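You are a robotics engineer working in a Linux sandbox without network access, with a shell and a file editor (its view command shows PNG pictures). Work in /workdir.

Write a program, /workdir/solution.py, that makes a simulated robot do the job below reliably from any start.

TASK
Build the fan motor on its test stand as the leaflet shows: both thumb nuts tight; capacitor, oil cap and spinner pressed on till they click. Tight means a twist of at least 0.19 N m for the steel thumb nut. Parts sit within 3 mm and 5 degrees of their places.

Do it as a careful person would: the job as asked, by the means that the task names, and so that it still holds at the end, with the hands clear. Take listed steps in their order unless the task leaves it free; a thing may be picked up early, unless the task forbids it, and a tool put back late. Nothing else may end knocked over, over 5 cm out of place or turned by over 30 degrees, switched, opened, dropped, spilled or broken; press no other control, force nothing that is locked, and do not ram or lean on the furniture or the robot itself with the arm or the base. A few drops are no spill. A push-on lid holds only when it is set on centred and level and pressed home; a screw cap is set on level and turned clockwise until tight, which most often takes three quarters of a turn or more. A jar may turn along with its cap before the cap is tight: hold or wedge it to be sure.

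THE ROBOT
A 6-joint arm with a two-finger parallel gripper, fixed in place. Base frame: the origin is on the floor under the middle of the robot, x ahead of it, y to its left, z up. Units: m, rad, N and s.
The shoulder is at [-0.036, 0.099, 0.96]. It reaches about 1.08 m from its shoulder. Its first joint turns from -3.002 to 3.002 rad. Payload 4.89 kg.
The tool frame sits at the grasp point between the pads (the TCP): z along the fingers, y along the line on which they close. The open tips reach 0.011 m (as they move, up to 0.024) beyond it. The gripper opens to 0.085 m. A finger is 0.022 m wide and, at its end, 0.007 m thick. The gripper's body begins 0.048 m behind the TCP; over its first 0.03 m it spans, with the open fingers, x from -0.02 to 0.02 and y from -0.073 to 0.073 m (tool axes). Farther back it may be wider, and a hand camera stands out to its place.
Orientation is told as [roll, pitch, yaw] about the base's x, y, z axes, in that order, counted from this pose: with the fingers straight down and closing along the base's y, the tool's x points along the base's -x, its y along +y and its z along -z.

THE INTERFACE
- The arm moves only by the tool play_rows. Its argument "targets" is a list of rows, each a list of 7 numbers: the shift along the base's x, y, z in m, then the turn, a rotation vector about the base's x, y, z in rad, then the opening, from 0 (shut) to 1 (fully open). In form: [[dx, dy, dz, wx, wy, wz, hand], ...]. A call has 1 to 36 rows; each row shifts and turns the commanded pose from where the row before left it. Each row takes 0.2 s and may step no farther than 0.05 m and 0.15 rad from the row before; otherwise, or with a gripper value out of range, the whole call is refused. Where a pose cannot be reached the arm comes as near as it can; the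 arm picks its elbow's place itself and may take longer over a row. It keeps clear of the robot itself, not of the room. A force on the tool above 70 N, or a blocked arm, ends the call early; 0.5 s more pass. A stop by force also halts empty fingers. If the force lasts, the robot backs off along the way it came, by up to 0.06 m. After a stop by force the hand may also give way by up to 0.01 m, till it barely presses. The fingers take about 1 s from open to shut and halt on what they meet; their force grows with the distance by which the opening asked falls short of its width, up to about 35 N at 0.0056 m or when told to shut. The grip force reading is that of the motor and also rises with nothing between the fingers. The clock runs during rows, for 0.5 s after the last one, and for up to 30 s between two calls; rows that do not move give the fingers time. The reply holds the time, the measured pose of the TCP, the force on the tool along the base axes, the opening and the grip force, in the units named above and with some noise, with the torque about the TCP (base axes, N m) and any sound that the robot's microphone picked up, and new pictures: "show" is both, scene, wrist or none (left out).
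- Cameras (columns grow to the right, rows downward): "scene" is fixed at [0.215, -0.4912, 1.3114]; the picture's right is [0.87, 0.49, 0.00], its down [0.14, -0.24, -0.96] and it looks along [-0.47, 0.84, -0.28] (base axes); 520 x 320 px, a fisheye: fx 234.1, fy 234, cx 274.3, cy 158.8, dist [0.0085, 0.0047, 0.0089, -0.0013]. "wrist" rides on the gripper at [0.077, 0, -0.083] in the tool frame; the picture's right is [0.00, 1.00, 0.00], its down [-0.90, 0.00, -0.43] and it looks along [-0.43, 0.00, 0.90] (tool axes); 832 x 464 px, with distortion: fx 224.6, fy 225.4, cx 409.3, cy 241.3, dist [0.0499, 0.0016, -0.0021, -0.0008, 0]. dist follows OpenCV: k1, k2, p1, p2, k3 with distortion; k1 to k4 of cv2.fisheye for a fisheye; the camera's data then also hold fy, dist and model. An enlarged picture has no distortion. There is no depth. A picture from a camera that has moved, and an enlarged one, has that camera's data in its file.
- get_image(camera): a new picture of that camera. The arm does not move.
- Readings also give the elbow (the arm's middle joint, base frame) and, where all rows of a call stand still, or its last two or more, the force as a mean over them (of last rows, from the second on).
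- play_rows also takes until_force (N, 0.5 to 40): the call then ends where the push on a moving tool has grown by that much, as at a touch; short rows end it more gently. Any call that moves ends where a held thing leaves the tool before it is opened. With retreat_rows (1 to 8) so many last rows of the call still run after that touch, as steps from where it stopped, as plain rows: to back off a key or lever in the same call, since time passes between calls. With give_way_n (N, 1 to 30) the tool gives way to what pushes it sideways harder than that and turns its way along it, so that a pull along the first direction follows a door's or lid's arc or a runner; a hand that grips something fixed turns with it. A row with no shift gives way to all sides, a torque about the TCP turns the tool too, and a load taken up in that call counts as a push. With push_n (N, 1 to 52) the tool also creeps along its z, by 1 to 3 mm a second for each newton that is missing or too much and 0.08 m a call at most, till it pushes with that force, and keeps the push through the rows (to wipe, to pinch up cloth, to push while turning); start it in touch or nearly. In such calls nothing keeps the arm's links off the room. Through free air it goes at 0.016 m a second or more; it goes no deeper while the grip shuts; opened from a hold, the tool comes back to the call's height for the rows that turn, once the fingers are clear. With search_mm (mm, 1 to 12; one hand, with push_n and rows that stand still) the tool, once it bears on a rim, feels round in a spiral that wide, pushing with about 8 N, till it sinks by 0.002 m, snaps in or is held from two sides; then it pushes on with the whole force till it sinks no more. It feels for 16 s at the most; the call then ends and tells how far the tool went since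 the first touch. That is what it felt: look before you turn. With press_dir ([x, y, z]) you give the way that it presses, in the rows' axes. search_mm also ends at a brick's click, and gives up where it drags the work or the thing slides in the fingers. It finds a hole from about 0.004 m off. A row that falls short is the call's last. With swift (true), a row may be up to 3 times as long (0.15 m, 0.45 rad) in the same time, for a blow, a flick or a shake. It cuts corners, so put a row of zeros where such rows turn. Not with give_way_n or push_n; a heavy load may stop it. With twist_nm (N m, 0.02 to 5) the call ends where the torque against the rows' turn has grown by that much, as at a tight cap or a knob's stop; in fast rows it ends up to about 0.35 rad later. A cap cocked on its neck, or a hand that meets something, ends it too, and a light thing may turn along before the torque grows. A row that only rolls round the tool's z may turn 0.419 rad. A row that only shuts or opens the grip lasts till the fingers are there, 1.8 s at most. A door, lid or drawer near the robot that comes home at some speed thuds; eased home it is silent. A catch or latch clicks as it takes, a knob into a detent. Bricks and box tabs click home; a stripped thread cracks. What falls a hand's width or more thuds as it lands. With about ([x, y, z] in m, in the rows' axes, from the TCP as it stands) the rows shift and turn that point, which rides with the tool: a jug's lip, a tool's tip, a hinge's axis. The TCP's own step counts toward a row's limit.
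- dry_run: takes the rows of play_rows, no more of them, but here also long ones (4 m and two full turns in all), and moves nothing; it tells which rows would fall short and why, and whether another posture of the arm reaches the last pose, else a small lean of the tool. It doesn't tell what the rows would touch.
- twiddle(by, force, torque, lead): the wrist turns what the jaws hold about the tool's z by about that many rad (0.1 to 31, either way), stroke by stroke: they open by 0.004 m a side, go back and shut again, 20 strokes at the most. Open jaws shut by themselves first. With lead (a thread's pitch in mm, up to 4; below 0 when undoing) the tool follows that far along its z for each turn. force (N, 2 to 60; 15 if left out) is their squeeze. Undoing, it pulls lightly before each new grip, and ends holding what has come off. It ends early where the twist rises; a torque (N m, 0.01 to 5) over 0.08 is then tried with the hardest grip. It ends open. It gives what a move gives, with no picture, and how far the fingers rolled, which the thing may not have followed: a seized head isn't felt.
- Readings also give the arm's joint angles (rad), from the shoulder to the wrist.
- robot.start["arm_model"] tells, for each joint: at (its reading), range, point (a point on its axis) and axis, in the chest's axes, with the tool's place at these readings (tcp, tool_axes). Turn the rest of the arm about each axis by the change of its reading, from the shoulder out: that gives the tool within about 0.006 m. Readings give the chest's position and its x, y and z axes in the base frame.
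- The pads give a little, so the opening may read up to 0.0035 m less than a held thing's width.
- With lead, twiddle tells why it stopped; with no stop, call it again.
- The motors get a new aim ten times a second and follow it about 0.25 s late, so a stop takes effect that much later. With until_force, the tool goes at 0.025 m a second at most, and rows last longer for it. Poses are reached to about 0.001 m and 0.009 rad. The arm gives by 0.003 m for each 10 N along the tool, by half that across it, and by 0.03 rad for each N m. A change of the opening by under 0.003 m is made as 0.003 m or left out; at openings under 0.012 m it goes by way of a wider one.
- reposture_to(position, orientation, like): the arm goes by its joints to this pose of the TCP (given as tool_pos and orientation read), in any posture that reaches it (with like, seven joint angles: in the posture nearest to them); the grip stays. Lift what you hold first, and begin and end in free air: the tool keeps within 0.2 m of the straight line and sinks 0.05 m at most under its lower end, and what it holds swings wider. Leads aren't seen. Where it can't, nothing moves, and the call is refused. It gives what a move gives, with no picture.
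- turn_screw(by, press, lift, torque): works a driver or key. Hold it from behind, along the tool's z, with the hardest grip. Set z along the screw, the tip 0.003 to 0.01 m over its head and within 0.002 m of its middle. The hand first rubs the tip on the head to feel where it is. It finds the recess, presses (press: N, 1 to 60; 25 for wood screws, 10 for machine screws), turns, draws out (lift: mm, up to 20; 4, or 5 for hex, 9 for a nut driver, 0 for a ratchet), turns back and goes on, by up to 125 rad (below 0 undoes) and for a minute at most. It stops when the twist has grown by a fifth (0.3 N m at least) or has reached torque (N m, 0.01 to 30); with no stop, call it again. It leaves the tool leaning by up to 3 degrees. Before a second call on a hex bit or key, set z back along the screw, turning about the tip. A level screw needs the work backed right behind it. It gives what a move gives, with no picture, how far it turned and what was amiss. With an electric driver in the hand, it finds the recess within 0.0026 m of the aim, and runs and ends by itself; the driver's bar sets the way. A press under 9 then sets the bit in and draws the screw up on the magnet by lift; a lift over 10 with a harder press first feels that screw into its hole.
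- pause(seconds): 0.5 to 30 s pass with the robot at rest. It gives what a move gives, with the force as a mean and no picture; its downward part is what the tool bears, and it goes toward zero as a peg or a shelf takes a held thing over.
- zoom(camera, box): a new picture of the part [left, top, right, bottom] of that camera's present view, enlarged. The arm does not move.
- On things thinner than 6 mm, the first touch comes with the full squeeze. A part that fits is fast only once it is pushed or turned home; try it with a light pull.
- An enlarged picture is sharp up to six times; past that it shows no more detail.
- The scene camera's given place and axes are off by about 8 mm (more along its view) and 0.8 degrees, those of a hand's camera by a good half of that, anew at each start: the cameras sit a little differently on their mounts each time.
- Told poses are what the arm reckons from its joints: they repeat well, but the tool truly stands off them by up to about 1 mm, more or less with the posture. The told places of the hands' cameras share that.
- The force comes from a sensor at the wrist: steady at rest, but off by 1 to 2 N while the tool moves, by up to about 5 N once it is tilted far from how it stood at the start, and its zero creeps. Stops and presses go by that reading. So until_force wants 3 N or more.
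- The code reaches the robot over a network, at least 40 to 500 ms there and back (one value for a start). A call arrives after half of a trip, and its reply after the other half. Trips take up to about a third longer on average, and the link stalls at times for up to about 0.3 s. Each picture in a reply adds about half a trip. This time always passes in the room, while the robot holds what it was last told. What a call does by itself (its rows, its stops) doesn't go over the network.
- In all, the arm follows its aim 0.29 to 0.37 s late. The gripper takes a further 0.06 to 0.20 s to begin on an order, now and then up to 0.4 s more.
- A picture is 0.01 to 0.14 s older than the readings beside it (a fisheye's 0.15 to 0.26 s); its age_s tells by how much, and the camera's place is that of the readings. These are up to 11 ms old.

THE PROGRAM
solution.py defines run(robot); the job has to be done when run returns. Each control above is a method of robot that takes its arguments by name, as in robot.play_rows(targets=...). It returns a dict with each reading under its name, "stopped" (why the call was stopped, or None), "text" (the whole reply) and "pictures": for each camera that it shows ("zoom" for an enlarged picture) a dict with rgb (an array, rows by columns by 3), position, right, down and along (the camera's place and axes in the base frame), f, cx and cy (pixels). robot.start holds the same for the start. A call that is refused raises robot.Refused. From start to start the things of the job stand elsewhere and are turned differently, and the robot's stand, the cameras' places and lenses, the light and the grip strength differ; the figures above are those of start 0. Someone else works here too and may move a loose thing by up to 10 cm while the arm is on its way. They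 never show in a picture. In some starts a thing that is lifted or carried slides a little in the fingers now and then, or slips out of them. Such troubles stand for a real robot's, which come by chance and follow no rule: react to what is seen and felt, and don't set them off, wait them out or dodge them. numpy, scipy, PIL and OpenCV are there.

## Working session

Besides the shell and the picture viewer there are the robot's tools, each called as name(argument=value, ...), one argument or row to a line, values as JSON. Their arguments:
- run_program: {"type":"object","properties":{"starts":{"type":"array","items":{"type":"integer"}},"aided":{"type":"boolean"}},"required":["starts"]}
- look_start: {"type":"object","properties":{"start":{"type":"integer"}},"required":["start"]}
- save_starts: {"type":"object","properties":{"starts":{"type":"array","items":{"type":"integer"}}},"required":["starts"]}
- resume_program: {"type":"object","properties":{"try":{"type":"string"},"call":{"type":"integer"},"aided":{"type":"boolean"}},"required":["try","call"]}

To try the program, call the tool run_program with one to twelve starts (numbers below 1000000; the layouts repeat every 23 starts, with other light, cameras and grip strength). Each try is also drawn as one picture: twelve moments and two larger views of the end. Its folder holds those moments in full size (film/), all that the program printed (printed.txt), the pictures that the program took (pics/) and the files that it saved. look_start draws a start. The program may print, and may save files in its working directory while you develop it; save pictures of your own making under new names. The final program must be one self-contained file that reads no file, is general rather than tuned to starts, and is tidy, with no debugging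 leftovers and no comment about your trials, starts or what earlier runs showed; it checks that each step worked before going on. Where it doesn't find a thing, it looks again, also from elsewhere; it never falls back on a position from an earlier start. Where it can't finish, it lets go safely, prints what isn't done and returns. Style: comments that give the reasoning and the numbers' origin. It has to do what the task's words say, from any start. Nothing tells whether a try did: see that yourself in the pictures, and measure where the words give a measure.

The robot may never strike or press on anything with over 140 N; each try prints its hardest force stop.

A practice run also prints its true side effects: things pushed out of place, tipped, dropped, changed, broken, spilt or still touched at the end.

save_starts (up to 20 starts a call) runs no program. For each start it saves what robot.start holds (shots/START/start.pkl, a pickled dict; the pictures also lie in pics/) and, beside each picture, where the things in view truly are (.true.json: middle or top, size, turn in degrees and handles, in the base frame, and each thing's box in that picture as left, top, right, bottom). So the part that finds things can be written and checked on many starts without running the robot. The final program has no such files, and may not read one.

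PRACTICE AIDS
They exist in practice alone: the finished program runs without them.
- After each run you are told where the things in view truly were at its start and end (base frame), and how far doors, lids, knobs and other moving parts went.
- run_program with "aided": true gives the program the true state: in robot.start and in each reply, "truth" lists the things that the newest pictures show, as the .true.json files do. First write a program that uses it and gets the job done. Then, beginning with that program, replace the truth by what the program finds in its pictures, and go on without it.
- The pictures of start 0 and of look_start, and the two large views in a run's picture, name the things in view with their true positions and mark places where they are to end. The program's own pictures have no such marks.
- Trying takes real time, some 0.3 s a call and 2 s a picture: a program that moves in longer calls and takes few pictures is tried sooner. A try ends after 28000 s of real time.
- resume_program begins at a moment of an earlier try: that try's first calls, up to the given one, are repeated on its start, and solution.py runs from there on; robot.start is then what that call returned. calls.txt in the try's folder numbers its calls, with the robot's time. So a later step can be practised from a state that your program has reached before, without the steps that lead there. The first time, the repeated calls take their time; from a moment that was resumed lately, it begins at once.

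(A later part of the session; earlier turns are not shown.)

run_program(
  starts=[0,4,15],
  aided=true,
)

```text
start 0: the program ran to its end; ended at 801 s after 288 calls; force stops 0; side effects: none; picture: runs/019_start0/film.png
truly, at the start (base frame, m): motor test stand middle [0.527, 0.601, 0.812], turned -145.0 degrees; rubber mount middle [0.34, 0.737, 0.776], turned 136.0 degrees; rubber mount middle [0.421, 0.739, 0.776], turned -68.0 degrees; red rear bracket middle [0.449, 0.682, 0.777], turned 49.0 degrees; sleeve bearing middle [0.375, 0.724, 0.776], turned 66.0 degrees; felt ring middle [0.272, 0.819, 0.778], turned -40.0 degrees; sleeve bearing middle [0.395, 0.766, 0.776], turned 77.0 degrees; felt ring middle [0.318, 0.78, 0.778], turned -40.0 degrees; wound stator middle [0.451, 0.798, 0.785], turned -40.0 degrees; cage rotor middle [0.689, 0.514, 0.833], turned 150.0 degrees; yellow spacer middle [0.666, 0.636, 0.765], turned -127.0 degrees; silver front bracket middle [0.343, 0.863, 0.782], turned -40.0 degrees; teal fan blade middle [0.818, 0.371, 0.783], turned 90.0 degrees; steel thumb nut middle [0.582, 0.378, 0.778], turned -174.0 degrees; steel thumb nut middle [0.649, 0.478, 0.778], turned -42.0 degrees; black oil cap middle [0.665, 0.294, 0.777], turned 104.0 degrees
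truly, at the end (base frame, m): motor test stand middle [0.527, 0.601, 0.812], turned -145.0 degrees; rubber mount middle [0.497, 0.581, 0.781], turned -33.0 degrees; red rear bracket middle [0.527, 0.602, 0.8], turned 35.0 degrees; felt ring middle [0.527, 0.603, 0.81], turned -84.0 degrees; sleeve bearing middle [0.527, 0.603, 0.801], turned 93.0 degrees; felt ring middle [0.528, 0.602, 0.803], turned -53.0 degrees; wound stator middle [0.451, 0.798, 0.785], turned -40.0 degrees; cage rotor middle [0.689, 0.514, 0.833], turned 150.0 degrees; yellow spacer middle [0.666, 0.636, 0.765], turned -127.0 degrees; silver front bracket middle [0.343, 0.863, 0.782], turned -40.0 degrees; teal fan blade middle [0.818, 0.371, 0.783], turned 90.0 degrees; steel thumb nut middle [0.582, 0.378, 0.778], turned -174.0 degrees; steel thumb nut middle [0.649, 0.478, 0.778], turned -42.0 degrees; black oil cap middle [0.665, 0.294, 0.777], turned 104.0 degrees; cream spinner middle [0.701, 0.259, 0.779], turned -155.0 degrees; blue run capacitor middle [0.451, 0.598, 0.794], turned -165.0 degrees
capacitor fitted
rubber mount fitted
rubber mount fitted
red bracket fitted
bearing fitted
the felt ring slipped out of the fingers; trying again
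the felt ring is not seen at its place; trying again
stopped: no felt ring was found. Not done: felt ring, stator, rotor, spacer, silver bracket, thumb nut, thumb nut, bearing, felt ring, oil cap, fan blade, spinner

start 4: the program ran to its end; ended at 598 s after 238 calls; force stops 0; side effects: none; picture: runs/019_start4/film.png
truly, at the start (base frame, m): motor test stand middle [0.565, 0.63, 0.812], turned 156.0 degrees; rubber mount middle [0.349, 0.677, 0.776], turned -7.0 degrees; rubber mount middle [0.402, 0.788, 0.776], turned -89.0 degrees; red rear bracket middle [0.378, 0.718, 0.788], turned -45.0 degrees; sleeve bearing middle [0.293, 0.684, 0.776], turned -111.0 degrees; felt ring middle [0.272, 0.824, 0.778], turned -45.0 degrees; sleeve bearing middle [0.373, 0.608, 0.767], turned 143.0 degrees; felt ring middle [0.315, 0.781, 0.778], turned -45.0 degrees; wound stator middle [0.475, 0.774, 0.785], turned -123.0 degrees; cage rotor middle [0.707, 0.539, 0.832], turned -43.0 degrees; yellow spacer middle [0.696, 0.486, 0.774], turned 120.0 degrees; silver front bracket middle [0.346, 0.863, 0.782], turned -45.0 degrees; teal fan blade middle [0.867, 0.431, 0.783], turned -112.0 degrees; steel thumb nut middle [0.591, 0.46, 0.778], turned -132.0 degrees; steel thumb nut middle [0.728, 0.343, 0.778], turned 137.0 degrees; black oil cap middle [0.682, 0.298, 0.777], turned 178.0 degrees
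truly, at the end (base frame, m): motor test stand middle [0.565, 0.629, 0.812], turned 156.0 degrees; red rear bracket middle [0.565, 0.63, 0.8], turned 156.0 degrees; sleeve bearing middle [0.567, 0.63, 0.804], turned -158.0 degrees; felt ring middle [0.272, 0.824, 0.778], turned -45.0 degrees; sleeve bearing middle [0.373, 0.608, 0.767], turned 143.0 degrees; felt ring middle [0.315, 0.781, 0.778], turned -45.0 degrees; wound stator middle [0.475, 0.774, 0.785], turned -123.0 degrees; cage rotor middle [0.707, 0.539, 0.832], turned -43.0 degrees; yellow spacer middle [0.696, 0.486, 0.774], turned 120.0 degrees; silver front bracket middle [0.346, 0.863, 0.782], turned -45.0 degrees; teal fan blade middle [0.867, 0.431, 0.783], turned -112.0 degrees; steel thumb nut middle [0.591, 0.46, 0.778], turned -132.0 degrees; steel thumb nut middle [0.728, 0.343, 0.778], turned 137.0 degrees; black oil cap middle [0.682, 0.298, 0.777], turned 178.0 degrees; cream spinner middle [0.621, 0.334, 0.779], turned -162.0 degrees; blue run capacitor middle [0.523, 0.692, 0.794], turned 151.0 degrees
capacitor fitted
rubber mount fitted
rubber mount fitted
red bracket fitted
the bearing is not seen at its place; trying again
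stopped: no bearing was found. Not done: bearing, felt ring, stator, rotor, spacer, silver bracket, thumb nut, thumb nut, bearing, felt ring, oil cap, fan blade, spinner

start 15: the program ran to its end; ended at 1532 s after 549 calls; force stops 0; side effects: none; picture: runs/019_start15/film.png
truly, at the start (base frame, m): motor test stand middle [0.542, 0.621, 0.812], turned -139.0 degrees; rubber mount middle [0.481, 0.709, 0.767], turned 149.0 degrees; rubber mount middle [0.402, 0.757, 0.776], turned -96.0 degrees; red rear bracket middle [0.258, 0.717, 0.783], turned 175.0 degrees; sleeve bearing middle [0.229, 0.79, 0.776], turned -116.0 degrees; felt ring middle [0.272, 0.824, 0.778], turned -45.0 degrees; sleeve bearing middle [0.385, 0.801, 0.776], turned 87.0 degrees; felt ring middle [0.314, 0.781, 0.778], turned -45.0 degrees; wound stator middle [0.454, 0.853, 0.785], turned -37.0 degrees; cage rotor middle [0.648, 0.555, 0.82], turned -18.0 degrees; yellow spacer middle [0.707, 0.635, 0.765], turned 178.0 degrees; silver front bracket middle [0.324, 0.884, 0.779], turned 146.0 degrees; teal fan blade middle [0.817, 0.484, 0.783], turned 46.0 degrees; steel thumb nut middle [0.632, 0.477, 0.778], turned -77.0 degrees; steel thumb nut middle [0.752, 0.322, 0.778], turned -156.0 degrees; black oil cap middle [0.737, 0.401, 0.777], turned -113.0 degrees
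truly, at the end (base frame, m): motor test stand middle [0.542, 0.623, 0.812], turned -138.0 degrees; rubber mount middle [0.514, 0.598, 0.781], turned 164.0 degrees; red rear bracket middle [0.542, 0.622, 0.8], turned -138.0 degrees; sleeve bearing middle [0.229, 0.79, 0.776], turned -116.0 degrees; felt ring middle [0.314, 0.781, 0.778], turned -45.0 degrees; wound stator middle [0.542, 0.622, 0.821], turned -138.0 degrees; cage rotor middle [0.542, 0.622, 0.85], turned -23.0 degrees; silver front bracket middle [0.542, 0.623, 0.843], turned -138.0 degrees; teal fan blade middle [0.817, 0.484, 0.783], turned 46.0 degrees; steel thumb nut middle [0.632, 0.477, 0.778], turned -77.0 degrees; steel thumb nut middle [0.569, 0.647, 0.86], turned -24.0 degrees; black oil cap middle [0.737, 0.401, 0.777], turned -113.0 degrees; cream spinner middle [0.699, 0.311, 0.779], turned -42.0 degrees; blue run capacitor middle [0.467, 0.61, 0.794], turned 8.0 degrees; rotor board middle [0.721, 0.432, 0.775], turned -45.0 degrees
the capacitor is not seen at its place; trying again
capacitor fitted
rubber mount fitted
rubber mount fitted
red bracket fitted
the bearing is not where it was; trying again
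bearing fitted
felt ring fitted
stator fitted
the rotor does not go on; trying again
rotor fitted
spacer fitted
the silver bracket cannot be made out between the fingers; trying again
silver bracket fitted
stopped: the thumb nut does not take the twist asked for. Not done: thumb nut, thumb nut, bearing, felt ring, oil cap, fan blade, spinner
```

```bash
cd /workdir; sed -n '19,$p' runs/019_start0/trace.txt | cut -c1-215 | sed 's/the force on the tool changed.*/TOUCH/; s/it sank and bears.*/SANK/' | tail -n +3
```

```text
     bearing s0.73 [374.23 725.28 769.75] tilt0.0 yaw-0.0 cpu203
  #54 inspect s0.67 [525.74 602.57 760.66] tilt0.0 yaw-145.3  cpu1
  #58 confirm capacitor True s0.54 [475.59 943.72 773.56] tilt89.9 yaw49.4 cpu2
    #61 t143 {'until_force': 6} [-151.25 -288.54    5.13] F [-0.6  0.5  0.4] Tz-0.03 w47.3 [] 
  #63 take c11.0 w40.0/40.0 ff34 phi90 pick25 place0 goal [-60.72 549.72  12.85] tilt90.0 yaw67.9 last look s0.79 cpu1
  #66 see_hold s0.56/0.63 moved [-0.67 -0.32  2.55] [  0.01 -12.66  -0.01] off-0.32 cpu1
    #68 t162 {'until_force': 4} [-60.82 550.11  10.96] F [-0.1 -0.1  0.2] Tz0.00 w40.0 [] 
  #74 confirm capacitor True s0.64 [888.11 186.19 773.71] tilt89.6 yaw-74.5 cpu3
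    #77 t190 {'until_force': 6} [-39.43 539.21  12.68] F [-2.1  0.8  1.9] Tz-0.12 w32.4 [] 
  #79 take c5.9 w25.8/26.0 ff34 phi48 pick42 place48 goal [ 64. -40.  13.] tilt0.0 yaw-105.0 last look s0.72 cpu0
  #81 see_hold s0.59/0.61 moved [-0.51  0.81 -0.05] [ 0.01 -0.09 -0.05] off0.08 cpu1
    #83 t207 {'until_force': 5} [ 63.37 -39.59  15.75] F [ 0.3 -0.5  0.5] Tz0.00 w25.6 [] stopped in row 4: TOUCH
    #84 t210 {'push_n': 30} [ 63.63 -39.65  14.15] F [-2.  -6.  28.6] Tz-0.10 w25.6 ['heard: snap'] 
  #90 inspect s0.65 [525.69 602.61 760.66] tilt0.0 yaw-145.4  cpu1
  #90 sits capacitor True s0.76 [ 63.66 -39.82  13.91] tilt0.6 yaw-105.0 cpu0
  #90 fit DONE capacitor t223 cpu27
  #94 confirm rubber mount True s0.95 [339.25 738.19 769.45] tilt0.0 yaw-1.2 cpu2
    #97 t288 {'until_force': 6} [  75.86 -213.89   15.89] F [ 0.2  0.2 -1. ] Tz-0.02 w24.4 [] 
  #99 take c7.7 w18.0/16.1 ff15 phi25 pick25 place25 goal [-36.    0.   13.5] tilt0.0 yaw135.0 last look s0.87 cpu0
  #101 see_hold s0.59/0.66 moved [1.05 0.58 0.56] [ 0.23 -0.02 -0.51] off0.49 cpu1
    #103 t306 {'until_force': 5} [-36.19   0.13  13.61] F [ 0.4 -1.6  3.6] Tz-0.05 w16.8 [] 
  #109 inspect s0.66 [525.51 602.58 760.66] tilt0.0 yaw-145.4  cpu1
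  #109 sits rubber mount True s0.86 [-35.8   -0.29  13.89] tilt1.0 yaw135.0 cpu0
  #109 fit DONE rubber mount t318 cpu63
  #113 confirm rubber mount True s0.82 [419.97 740.32 769.73] tilt0.0 yaw1.0 cpu2
    #116 t355 {'until_force': 6} [   3.14 -175.19   18.3 ] F [-1.7 -0.2  2.5] Tz-0.14 w24.8 [] 
  #118 take c7.2 w18.0/16.3 ff15 phi40 pick40 place40 goal [36.   0.  13.5] tilt0.0 yaw-120.0 last look s0.79 cpu1
  #120 see_hold s0.46/0.47 moved [-0.04 -0.12  0.08] [-0.1   0.05 -0.12] off0.49 cpu1
    #122 t368 {'until_force': 5} [ 35.51   0.15 103.73] F [-1.1 -0.8  1.3] Tz-0.15 w16.1 [] stopped in row 3: TOUCH
    #123 t377 {'push_n': 8, 'search_mm': 4} [35.71  0.8  24.55] F [-0.4 -0.8  1.7] Tz-0.05 w18.0 ['the tool went since the first touch: [0.0001, -0.0004, -0.06'] 
    #124 t379 {'until_force': 5} [35.56  0.39 14.16] F [-0.8 -0.3  2.6] Tz-0.13 w18.0 [] stopped in row 4: TOUCH
  #130 inspect s0.63 [525.81 602.53 760.66] tilt0.0 yaw-145.4  cpu1
  #130 sits rubber mount True s0.84 [36.41 -0.45 13.5 ] tilt0.5 yaw-120.0 cpu0
  #130 fit DONE rubber mount t392 cpu24
  #134 confirm red bracket True s0.83 [445.43 686.2  766.63] tilt18.8 yaw49.5 cpu1
    #137 t424 {'until_force': 6} [  17.41 -112.36   11.76] F [ 0.  -0.5 -0.1] Tz-0.03 w31.2 [] 
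  #139 take c5.0 w24.0/24.0 ff34 phi0 pick19 place0 goal [-0.  -0.  27.5] tilt0.0 yaw180.0 last look s0.86 cpu0
  #141 see_hold s0.80/0.80 moved [ 0.21  0.79 -0.04] [-0.09 -0.   -0.38] off0.49 cpu1
    #143 t440 {'until_force': 5} [-0.08  0.03 27.66] F [ 0.7 -0.4 -0.2] Tz0.01 w24.0 [] stopped in row 15: TOUCH
  #149 inspect s0.63 [525.76 602.59 760.65] tilt0.0 yaw-145.4  cpu1
  #149 sits red bracket True s0.76 [ 0.4  -0.02 27.55] tilt0.1 yaw-179.9 cpu0
  #149 fit DONE red bracket t450 cpu21
  #153 confirm bearing True s0.85 [394.32 767.64 769.56] tilt0.0 yaw-5.6 cpu2
    #156 t476 {'until_force': 6} [  14.09 -209.41   18.25] F [ 0.9 -0.5 -0.7] Tz0.00 w22.3 [] 
  #158 take c4.5 w15.6/15.6 ff26 phi0 pick0 place0 goal [-0.   0.  33.2] tilt0.0 yaw-165.0 last look s0.81 cpu0
  #160 see_hold s0.73/0.73 moved [ 0.25  0.97 -0.03] [ 0.    0.02 -0.25] off0.57 cpu1
    #162 t488 {'until_force': 5} [ 0.25 -0.2  33.44] F [ 0.7 -0.7 -0.6] Tz-0.01 w15.6 [] stopped in row 3: TOUCH
  #168 inspect s0.65 [525.87 602.62 760.65] tilt0.0 yaw-145.4  cpu1
  #168 sits bearing True s0.90 [ 0.57  0.17 33.56] tilt1.0 yaw-165.0 cpu0
  #168 fit DONE bearing t498 cpu14
  #172 confirm felt ring True s0.72 [316.51 780.91 775.7 ] tilt0.0 yaw-12.9 cpu3
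    #175 t533 {'until_force': 6} [  70.82 -266.19   18.35] F [ 0.5 -0.4 -0.3] Tz0.01 w35.2 [] 
  #177 take c3.1 w28.0/25.2 ff8 phi0 pick0 place0 goal [-0.  -0.  39.5] tilt0.0 yaw-165.0 last look s0.88 cpu0
    #178 t541 {} [ 0.49  0.55 59.1 ] F [ 0.4 -0.2 -0.3] Tz0.01 w22.3 [] stopped in row 14: the held thing left the tool; the commanded pose is
  #182 confirm felt ring True s0.78 [270.57 819.88 775.56] tilt0.0 yaw2.8 cpu2
    #185 t562 {'until_force': 6} [  85.79 -323.78   18.05] F [ 0.6 -0.7 -0.3] Tz0.00 w35.2 [] 
  #187 take c3.2 w28.0/25.2 ff8 phi0 pick0 place0 goal [-0.  -0.  39.5] tilt0.0 yaw-165.0 last look s0.85 cpu0
  #189 see_hold s0.50/0.58 moved [-0.65  0.63  2.12] [ 0.   -1.93  0.15] off0.57 cpu1
    #191 t575 {'until_force': 5} [-0.87 -0.38 44.86] F [ 0.6 -0.5 -0.4] Tz-0.03 w25.2 [] stopped in row 4: TOUCH
    #192 t593 {'push_n': 8, 'search_mm': 4} [-4.41 -1.53 39.55] F [ 1.5 -0.8  6.6] Tz-0.01 w24.8 ['the tool went since the first touch: [0.0019, 0.0028, -0.003'] 
    #193 t594 {'until_force': 5} [-4.32 -1.54 39.45] F [ 1.1 -0.3  8.2] Tz-0.02 w25.2 [] 
  #199 inspect s0.62 [525.69 602.69 760.65] tilt0.0 yaw-145.4  cpu1
  #199 sits felt ring False s0.38 [-1.42 -0.42 35.85] tilt6.4 yaw-165.4 cpu0
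  #203 confirm felt ring False s0.38 [526.62 603.85 796.5 ] tilt6.4 yaw49.2 cpu2
  #251 confirm felt ring False s0.48 [521.85 621.2  784.45] tilt75.0 yaw15.3 cpu2
  #287 seek raised Trouble('no felt ring was found')
  #287 fit raised Trouble('no felt ring was found')
```

```bash
cd /workdir && wc -l src/*.py && ls runs | tail -20
```

```text
   21 src/00_head.py
   74 src/10_geom.py
  140 src/20_arm.py
  171 src/30_camera.py
  264 src/40_shape.py
  112 src/50_parts.py
  273 src/55_find.py
  300 src/60_room.py
   41 src/70_steps.py
  206 src/80_workplace.py
  303 src/90_build.py
 1905 total
011_start16
011_start17
011_start18
011_start19
011_start20
011_start21
011_start22
012_start0
013_start0
014_start0
014_start8
015_start0
016_start0
016_start4
016_start7
017_start0
018_start0
019_start0
019_start15
019_start4
```

```bash
cd /workdir && cat src/00_head.py src/10_geom.py src/20_arm.py src/30_camera.py
```

```text
"""Builds the fan motor on its test stand, in the order of the leaflet."""
from collections import namedtuple
from functools import cached_property, lru_cache

import cv2
import numpy as np
from scipy.spatial.transform import Rotation

MM = 1e-3
DEG = np.pi / 180
UP = np.array([0.0, 0.0, 1.0])


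class Trouble(Exception):
    """A step cannot be finished."""


class Mishap(Exception):
    """An attempt at a step went wrong; another may do."""


# ------------------------------------------------------------------ geometry
# Poses are 4 x 4 matrices. Most functions take stacks of them as well.

def unit(v):
    v = np.asarray(v, float)
    return v / np.maximum(np.linalg.norm(v, axis=-1, keepdims=True), 1e-12)


def dot(a, b):
    return np.sum(a * b, axis=-1)


def angle(a, b):
    return np.arccos(np.clip(dot(unit(a), unit(b)), -1, 1))


def heading(azimuth):
    return np.stack([np.cos(azimuth), np.sin(azimuth), 0 * np.asarray(azimuth)], -1)


def pose(R=None, p=(0, 0, 0)):
    R = np.eye(3) if R is None else np.asarray(R)
    p = np.asarray(p, float)
    T = np.zeros(np.broadcast_shapes(R.shape[:-2], p.shape[:-1]) + (4, 4))
    T[..., :3, :3], T[..., :3, 3], T[..., 3, 3] = R, p, 1
    return T


def turn(rotvec):
    return Rotation.from_rotvec(rotvec).as_matrix()


def spin(yaw):
    return pose(turn(np.multiply.outer(yaw, UP)))


def shift(x=0.0, y=0.0, z=0.0):
    return pose(p=(x, y, z))


def inv(T):
    return np.linalg.inv(T)


def apply(T, points):
    return points @ np.swapaxes(T[..., :3, :3], -1, -2) + T[..., None, :3, 3]


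def at(T, point):
    return T[..., :3, :3] @ np.asarray(point, float) + T[..., :3, 3]


def frame(z, x):
    """The rotation with this z axis whose x axis is nearest to x."""
    z = unit(z)
    y = unit(np.cross(z, x))
    return np.stack(np.broadcast_arrays(np.cross(y, z), y, z), -1)


def swing(a, b):
    """The smallest rotation that takes direction a to direction b."""
    return turn(unit(np.cross(a, b)) * angle(a, b)[..., None])


def rotvec(R):
    return Rotation.from_matrix(R).as_rotvec()


def tool_axes(yaw, lean=0.0, toward=None):
    """Fingers down and the camera looking toward yaw, then leant toward an azimuth."""
    side = heading((yaw if toward is None else toward) - np.pi / 2)
    return turn(side * lean) @ frame(-UP, -heading(yaw))


# ------------------------------------------------------------------- the arm

FULL_OPENING = 0.0852
CAMERA = np.array([0.077, 0.0, -0.083])    # the hand camera's nominal place on the tool


def tip_reach(opening):
    """How far the finger tips stand beyond the TCP: they swing on 57 mm links."""
    return np.interp(opening, [0.02, 0.038, 0.05, 0.06, 0.073, FULL_OPENING],
                     [0.0244, 0.0231, 0.0213, 0.0192, 0.0156, 0.0111])


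class Kinematics:
    """Closed-form inverse kinematics for the elbow-up, wrist-down posture."""

    def __init__(self, start):
        model = start["arm_model"]
        point = np.array(model["point"]) + start["chest position"]
        axis = np.array(model["axis"])
        tcp = np.array(model["tcp"]) + start["chest position"]
        self.base = point[0]
        self.upper, self.fore = (np.linalg.norm(np.cross(point[k + 1] - point[k], axis[1]))
                                 for k in (2, 3))
        self.offset = (tcp - self.base) @ axis[1]
        self.wrist = abs((tcp - point[4]) @ axis[5])
        self.hand = (tcp - point[5]) @ axis[6]
        self.limits = np.array(model["range"])[[0, 1, 3, 4, 5, 6]]

    def solve(self, T):
        """Joint angles, the reach to spare (m), and the hand's, wrist's and elbow's joints."""
        z = T[..., :3, 2]
        centre = T[..., :3, 3] - self.hand * z
        rel = centre - self.base
        q1 = np.arctan2(rel[..., 1], rel[..., 0]) - np.arcsin(
            np.minimum(self.offset / np.hypot(rel[..., 0], rel[..., 1]), 1))
        out, side = heading(q1), heading(q1 + np.pi / 2)
        back = unit(np.cross(side, z))
        wrist = centre + self.wrist * back
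        r, h = dot(wrist - self.base, out), wrist[..., 2] - self.base[2]
        a, b = self.upper, self.fore
        q3 = np.arccos(np.clip((r * r + h * h - a * a - b * b) / (2 * a * b), -1, 1))
        q2 = np.arctan2(r, h) - np.arctan2(b * np.sin(q3), a + b * np.cos(q3))
        q4 = q2 + q3 + np.arctan2(-back[..., 2], -dot(back, out))
        q6 = np.arctan2(dot(T[..., :3, 0], np.cross(z, back)), dot(T[..., :3, 0], back))
        elbow = self.base + a * (np.sin(q2)[..., None] * out + np.cos(q2)[..., None] * UP)
        joints = np.stack([q1, q2, q3, q4, angle(side, z), q6], -1)
        return joints, a + b - np.hypot(r, h), (centre, wrist, wrist - self.offset * side, elbow)

    def reaches(self, T, spare=0.004):
        joints, left, _ = self.solve(T)
        inside = (joints > self.limits[:, 0] + 0.06) & (joints < self.limits[:, 1] - 0.12)
        return inside.all(-1) & (left > spare) & (np.sin(joints[..., 4]) > 0.4)

    def with_roll(self, p, z, roll):
        """The tool pose at p that points along z with the last joint at this angle."""
        T = pose(frame(z, np.array([1.0, 0.0, 0.0])), p)
        return T @ spin(roll - self.solve(T)[0][..., 5])

    def drawn_in(self, T, spare=0.006):
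        """The same pose, moved toward the shoulder as far as it is out of reach."""
        T = T.copy()
        for _ in range(4):
            lack = np.maximum(spare - self.solve(T)[1], 0)
            T[..., :3, 3] -= 1.1 * lack[..., None] * unit((T[..., :3, 3] - self.base) * [1, 1, 0])
        return T

    def between(self, A, B, step=0.04, swivel=0.12):
        """Poses from A to B; the last joint runs evenly, so it never crosses its stop."""
        roll_a, roll_b = self.solve(A)[0][5], self.solve(B)[0][5]
        sweep = np.hypot(angle(A[:3, 2], B[:3, 2]), roll_b - roll_a)
        span = np.linalg.norm(B[:3, 3] - A[:3, 3])
        count = int(np.ceil(max(span / step, (sweep + 1.6 * span) / swivel, 1e-6)))
        k = np.arange(1, count + 1)[:, None] / count
        path = self.with_roll(A[:3, 3] * (1 - k) + B[:3, 3] * k, A[:3, 2] * (1 - k) + B[:3, 2] * k,
                              roll_a + k[:, 0] * (roll_b - roll_a))
        path[:-1] = self.drawn_in(path[:-1], min(0.006, self.solve(A)[1], self.solve(B)[1]))
        return path

    def azimuth(self, point):
        rel = np.asarray(point)[..., :2] - self.base[:2]
        return np.arctan2(rel[..., 1], rel[..., 0])


class Arm:
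    """Moves the tool. Every move starts from the measured pose, so errors never add up."""

    def __init__(self, robot):
        self.robot = robot
        self.kin = Kinematics(robot.start)
        self.reading = robot.start
        self.opening = FULL_OPENING
        self.clicks = 0

    @property
    def tool(self):
        turned = Rotation.from_euler("xyz", self.reading["orientation"]).as_matrix()
        return pose(turned @ np.diag([-1.0, 1.0, -1.0]), self.reading["tool_pos"])

    @property
    def width(self):
        return self.reading["width"]

    def row(self, step=(0, 0, 0), swivel=(0, 0, 0)):
        return [*map(float, step), *map(float, swivel), float(min(self.opening / FULL_OPENING, 1))]

    def rows(self, path):
        rows, last = [], self.tool
        for T in path:
            step, swivel = T[:3, 3] - last[:3, 3], rotvec(T[:3, :3] @ last[:3, :3].T)
            count = 1 + int(max(np.linalg.norm(step) / 0.049, np.linalg.norm(swivel) / 0.148))
            rows += [self.row(step / count, swivel / count)] * count
            last = T
        return rows

    def play(self, rows, **options):
        """Plays rows; tells whether they ran to their end."""
        for k in range(0, len(rows), 36):
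            self.reading = self.robot.play_rows(targets=rows[k:k + 36], **options)
            self.clicks += sum(line.startswith("heard") and ("snap" in line or "click" in line)
                               for line in self.reading["text"].splitlines())
            if self.reading["stopped"]:
                return False
        return True

    def follow(self, *stations, step=0.04, **options):
        path, last = [], self.tool
        for T in stations:
            path += list(self.kin.between(last, T, step))
            last = T
        return self.play(self.rows(path) + [self.row()], **options)

    def nudge(self, move, **options):
        """Shifts the tool slowly."""
        return self.follow(pose(p=move) @ self.tool, step=0.006, **options)

    def grip(self, opening):
        self.opening = opening
        self.play([self.row()] * 2)


# ---------------------------------------------------------------- the camera

def told_pose(picture):
    axes = np.array([picture["right"], picture["down"], picture["along"]]).T
    return pose(turn(rotvec(axes)), picture["position"])


class View:
    """One enlarged picture: a pinhole camera without distortion.

    screens are (shape, pose) pairs that stand before this view alone: the fingers.
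    """

    def __init__(self, picture, mount_error, screens=()):
        self.rgb, self.f, self.screens = picture["rgb"], picture["f"], screens
        self.centre = np.array([picture["cx"], picture["cy"]])
        self.size = np.array(self.rgb.shape[1::-1])
        self.told = told_pose(picture)
        self.pose = self.told @ mount_error

    @property
    def eye(self):
        return self.pose[:3, 3]

    @cached_property
    def tone(self):
        """The smoothed picture on a near-logarithmic scale: edges count alike in shade and light."""
        return np.log(cv2.GaussianBlur(self.rgb.astype(np.float32), (0, 0), 0.9) + 40)

    def project(self, points):
        q = (points - self.eye) @ self.pose[:3, :3]
        return q[..., :2] / np.maximum(q[..., 2:], 1e-3) * self.f + self.centre

    def shows(self, pixels, margin=2):
        return ((pixels > margin) & (pixels < self.size - 1 - margin)).all(-1)

    def ray(self, pixels):
        flat = (np.asarray(pixels, float) - self.centre) / self.f
        return unit(np.concatenate([flat, np.ones_like(flat[..., :1])], -1) @ self.pose[:3, :3].T)

    def on_level(self, pixels, z):
        ray = self.ray(pixels)
        return self.eye + ray * ((z - self.eye[2]) / ray[..., 2])[..., None]

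    def scale(self, point):
        """Pixels per metre at a point."""
        return self.f / ((point - self.eye) @ self.pose[:3, 2])

    def from_above(self, image, grid, z, border=0):
        """An image of this view laid out on a grid at height z."""
        lens = np.array([[self.f, 0, self.centre[0]], [0, self.f, self.centre[1]], [0, 0, 1]])
        plane = np.diag([grid.cell, grid.cell, 0.0])
        plane[:, 2] = np.r_[grid.origin, z] - self.eye
        return cv2.warpPerspective(image, lens @ self.pose[:3, :3].T @ plane, grid.shape[::-1],
                                   flags=cv2.INTER_LINEAR | cv2.WARP_INVERSE_MAP,
                                   borderValue=(border,) * 4)

    def footprint(self, z):
        return self.on_level(np.array([[0, 0], [1, 0], [1, 1], [0, 1]]) * self.size, z)[:, :2]


class Grid:
    """Square cells over a level rectangle; rows run along y."""

    def __init__(self, low, high, cell):
        self.origin, self.cell = np.array(low[:2], float), cell
        self.shape = tuple(int(n) for n in np.ceil((np.array(high[:2]) - self.origin) / cell)[::-1])

    def cells(self, points):
        return (np.asarray(points)[..., :2] - self.origin) / self.cell

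    def points(self, cells, z):
        flat = self.origin + np.asarray(cells) * self.cell
        return np.concatenate([flat, np.full_like(flat[..., :1], z)], -1)

    def read(self, image, points):
        cells = np.clip(np.rint(self.cells(points)).astype(int), 0, np.array(self.shape[::-1]) - 1)
        return image[cells[..., 1], cells[..., 0]]


def sample(image, pixels):
    """Bilinear samples at an (m, n, 2) array of pixels."""
    return cv2.remap(image, pixels.astype(np.float32), None, cv2.INTER_LINEAR,
                     borderMode=cv2.BORDER_REPLICATE)


def peak_offset(before, peak, after):
    return 0.5 * (before - after) / np.minimum(before - 2 * peak + after, -1e-9)


def match_bench(views, z, radius):
    """Pairs of pixels that show the same mark on the bench top, found in views laid flat."""
    half, cell = 13, 0.6 * MM
    reach = int(radius / cell)
    flats = []
    for view in views:
        middle = view.on_level(view.size / 2, z)
        grid = Grid(np.round(middle / cell) * cell - 450 * cell, middle + 450 * cell, cell)
        grey = view.from_above(view.tone.mean(2), grid, z)
        valid = cv2.erode(np.uint8(grey > 3.6), np.ones((2 * half + 15,) * 2), borderValue=0)
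        grey = cv2.GaussianBlur(grey, (0, 0), 0.8) - cv2.GaussianBlur(grey, (0, 0), 4)
        # Clipping keeps the bold edges of the parts from outweighing the wood's faint marks.
        grey = np.clip(grey, -0.04, 0.04)
        corners = cv2.goodFeaturesToTrack(grey, 260, 0.001, 16, mask=valid, blockSize=9)
        flats.append((grid, np.pad(grey, half + reach), valid,
                      np.zeros((0, 2), int) if corners is None else corners[:, 0].astype(int)))
    pairs = []
    for i, (grid, grey, _, corners) in enumerate(flats):
        for j, (other_grid, other, valid, _) in enumerate(flats[:i]):
            points = grid.points(corners, z)
            shared = other_grid.read(valid, points) > 0
            found = []
            for (x, y), point in list(zip(corners[shared] + reach, points[shared]))[:70]:
                u, v = np.rint(other_grid.cells(point)).astype(int)
                size = 2 * half + 1
                fit = cv2.matchTemplate(other[v:v + size + 2 * reach, u:u + size + 2 * reach],
                                        grey[y:y + size, x:x + size], cv2.TM_CCOEFF_NORMED)
                _, best, _, (a, b) = cv2.minMaxLoc(fit)
                if best > 0.72 and 0 < min(a, b) and max(a, b) < 2 * reach:
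                    fine = [peak_offset(*fit[b, a - 1:a + 2]), peak_offset(*fit[b - 1:b + 2, a])]
                    found.append((point, other_grid.points(np.add([u + a, v + b], fine) - reach, z)))
            if len(found) >= 4:
                here, there = np.array(found).transpose(1, 0, 2)
                pairs.append((i, j, views[i].project(here), views[j].project(there)))
    return pairs


def calibrate(views, z):
    """Finds how the camera really sits on the hand, and the bench's height.

    Marks on the bench top must fall together from all views. Each view may also be off
    a little by itself, since the arm's own reckoning varies with its posture.
    """
    x = np.zeros(7 + 6 * len(views))
    x[6] = z
    slack = np.r_[[8 * MM] * 3, [0.015] * 3, 0.05, ([0.15 * MM] * 3 + [0.0004] * 3) * len(views)]

    def small_move(v):
        return pose(turn(v[3:6]), v[:3])

    def landing(k, pixels):
        view = views[k]
        points, ray = view.on_level(pixels, x[6]), view.ray(pixels)
        slope = ray[:, :2] / ray[:, 2:]
        axes = view.pose[:3, :3].T
        moves = np.concatenate([np.broadcast_to(axes, (len(ray), 3, 3)),
                                np.cross(axes, (points - view.eye)[:, None])], 1)
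        J = np.zeros((len(ray), 2, len(x)))
        J[..., :6] = np.swapaxes(moves[..., :2] - moves[..., 2:] * slope[:, None], 1, 2)
        J[..., 6], J[..., 7 + 6 * k:13 + 6 * k] = slope, J[..., :6]
        return points[:, :2], J

    for radius, tolerances in ((24, (8, 5, 3, 2, 1.5, 1)), (3, (0.7, 0.4, 0.25, 0.2))):
        pairs = match_bench(views, x[6], radius * MM)
        if len(pairs) < 10:
            raise Trouble("the bench top shows too few marks to calibrate the camera")
        for tolerance in tolerances:
            H, g = np.diag(slack ** -2.0), -(x - z * (np.arange(len(x)) == 6)) / slack ** 2
            for i, j, here, there in pairs:
                (a, Ja), (b, Jb) = landing(i, here), landing(j, there)
                miss = np.linalg.norm(a - b, axis=1) / (tolerance * MM)
                w = np.repeat(1 / (1 + miss ** 2) ** 2, 2) / (1.5 * tolerance * MM) ** 2
                J = (Ja - Jb).reshape(-1, len(x))
                H += (J.T * w) @ J
                g += (J.T * w) @ (b - a).ravel()
            x += np.linalg.solve(H, g)
            for k, view in enumerate(views):
                view.pose = view.told @ small_move(x) @ small_move(x[7 + 6 * k:])
    return small_move(x), x[6]
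```

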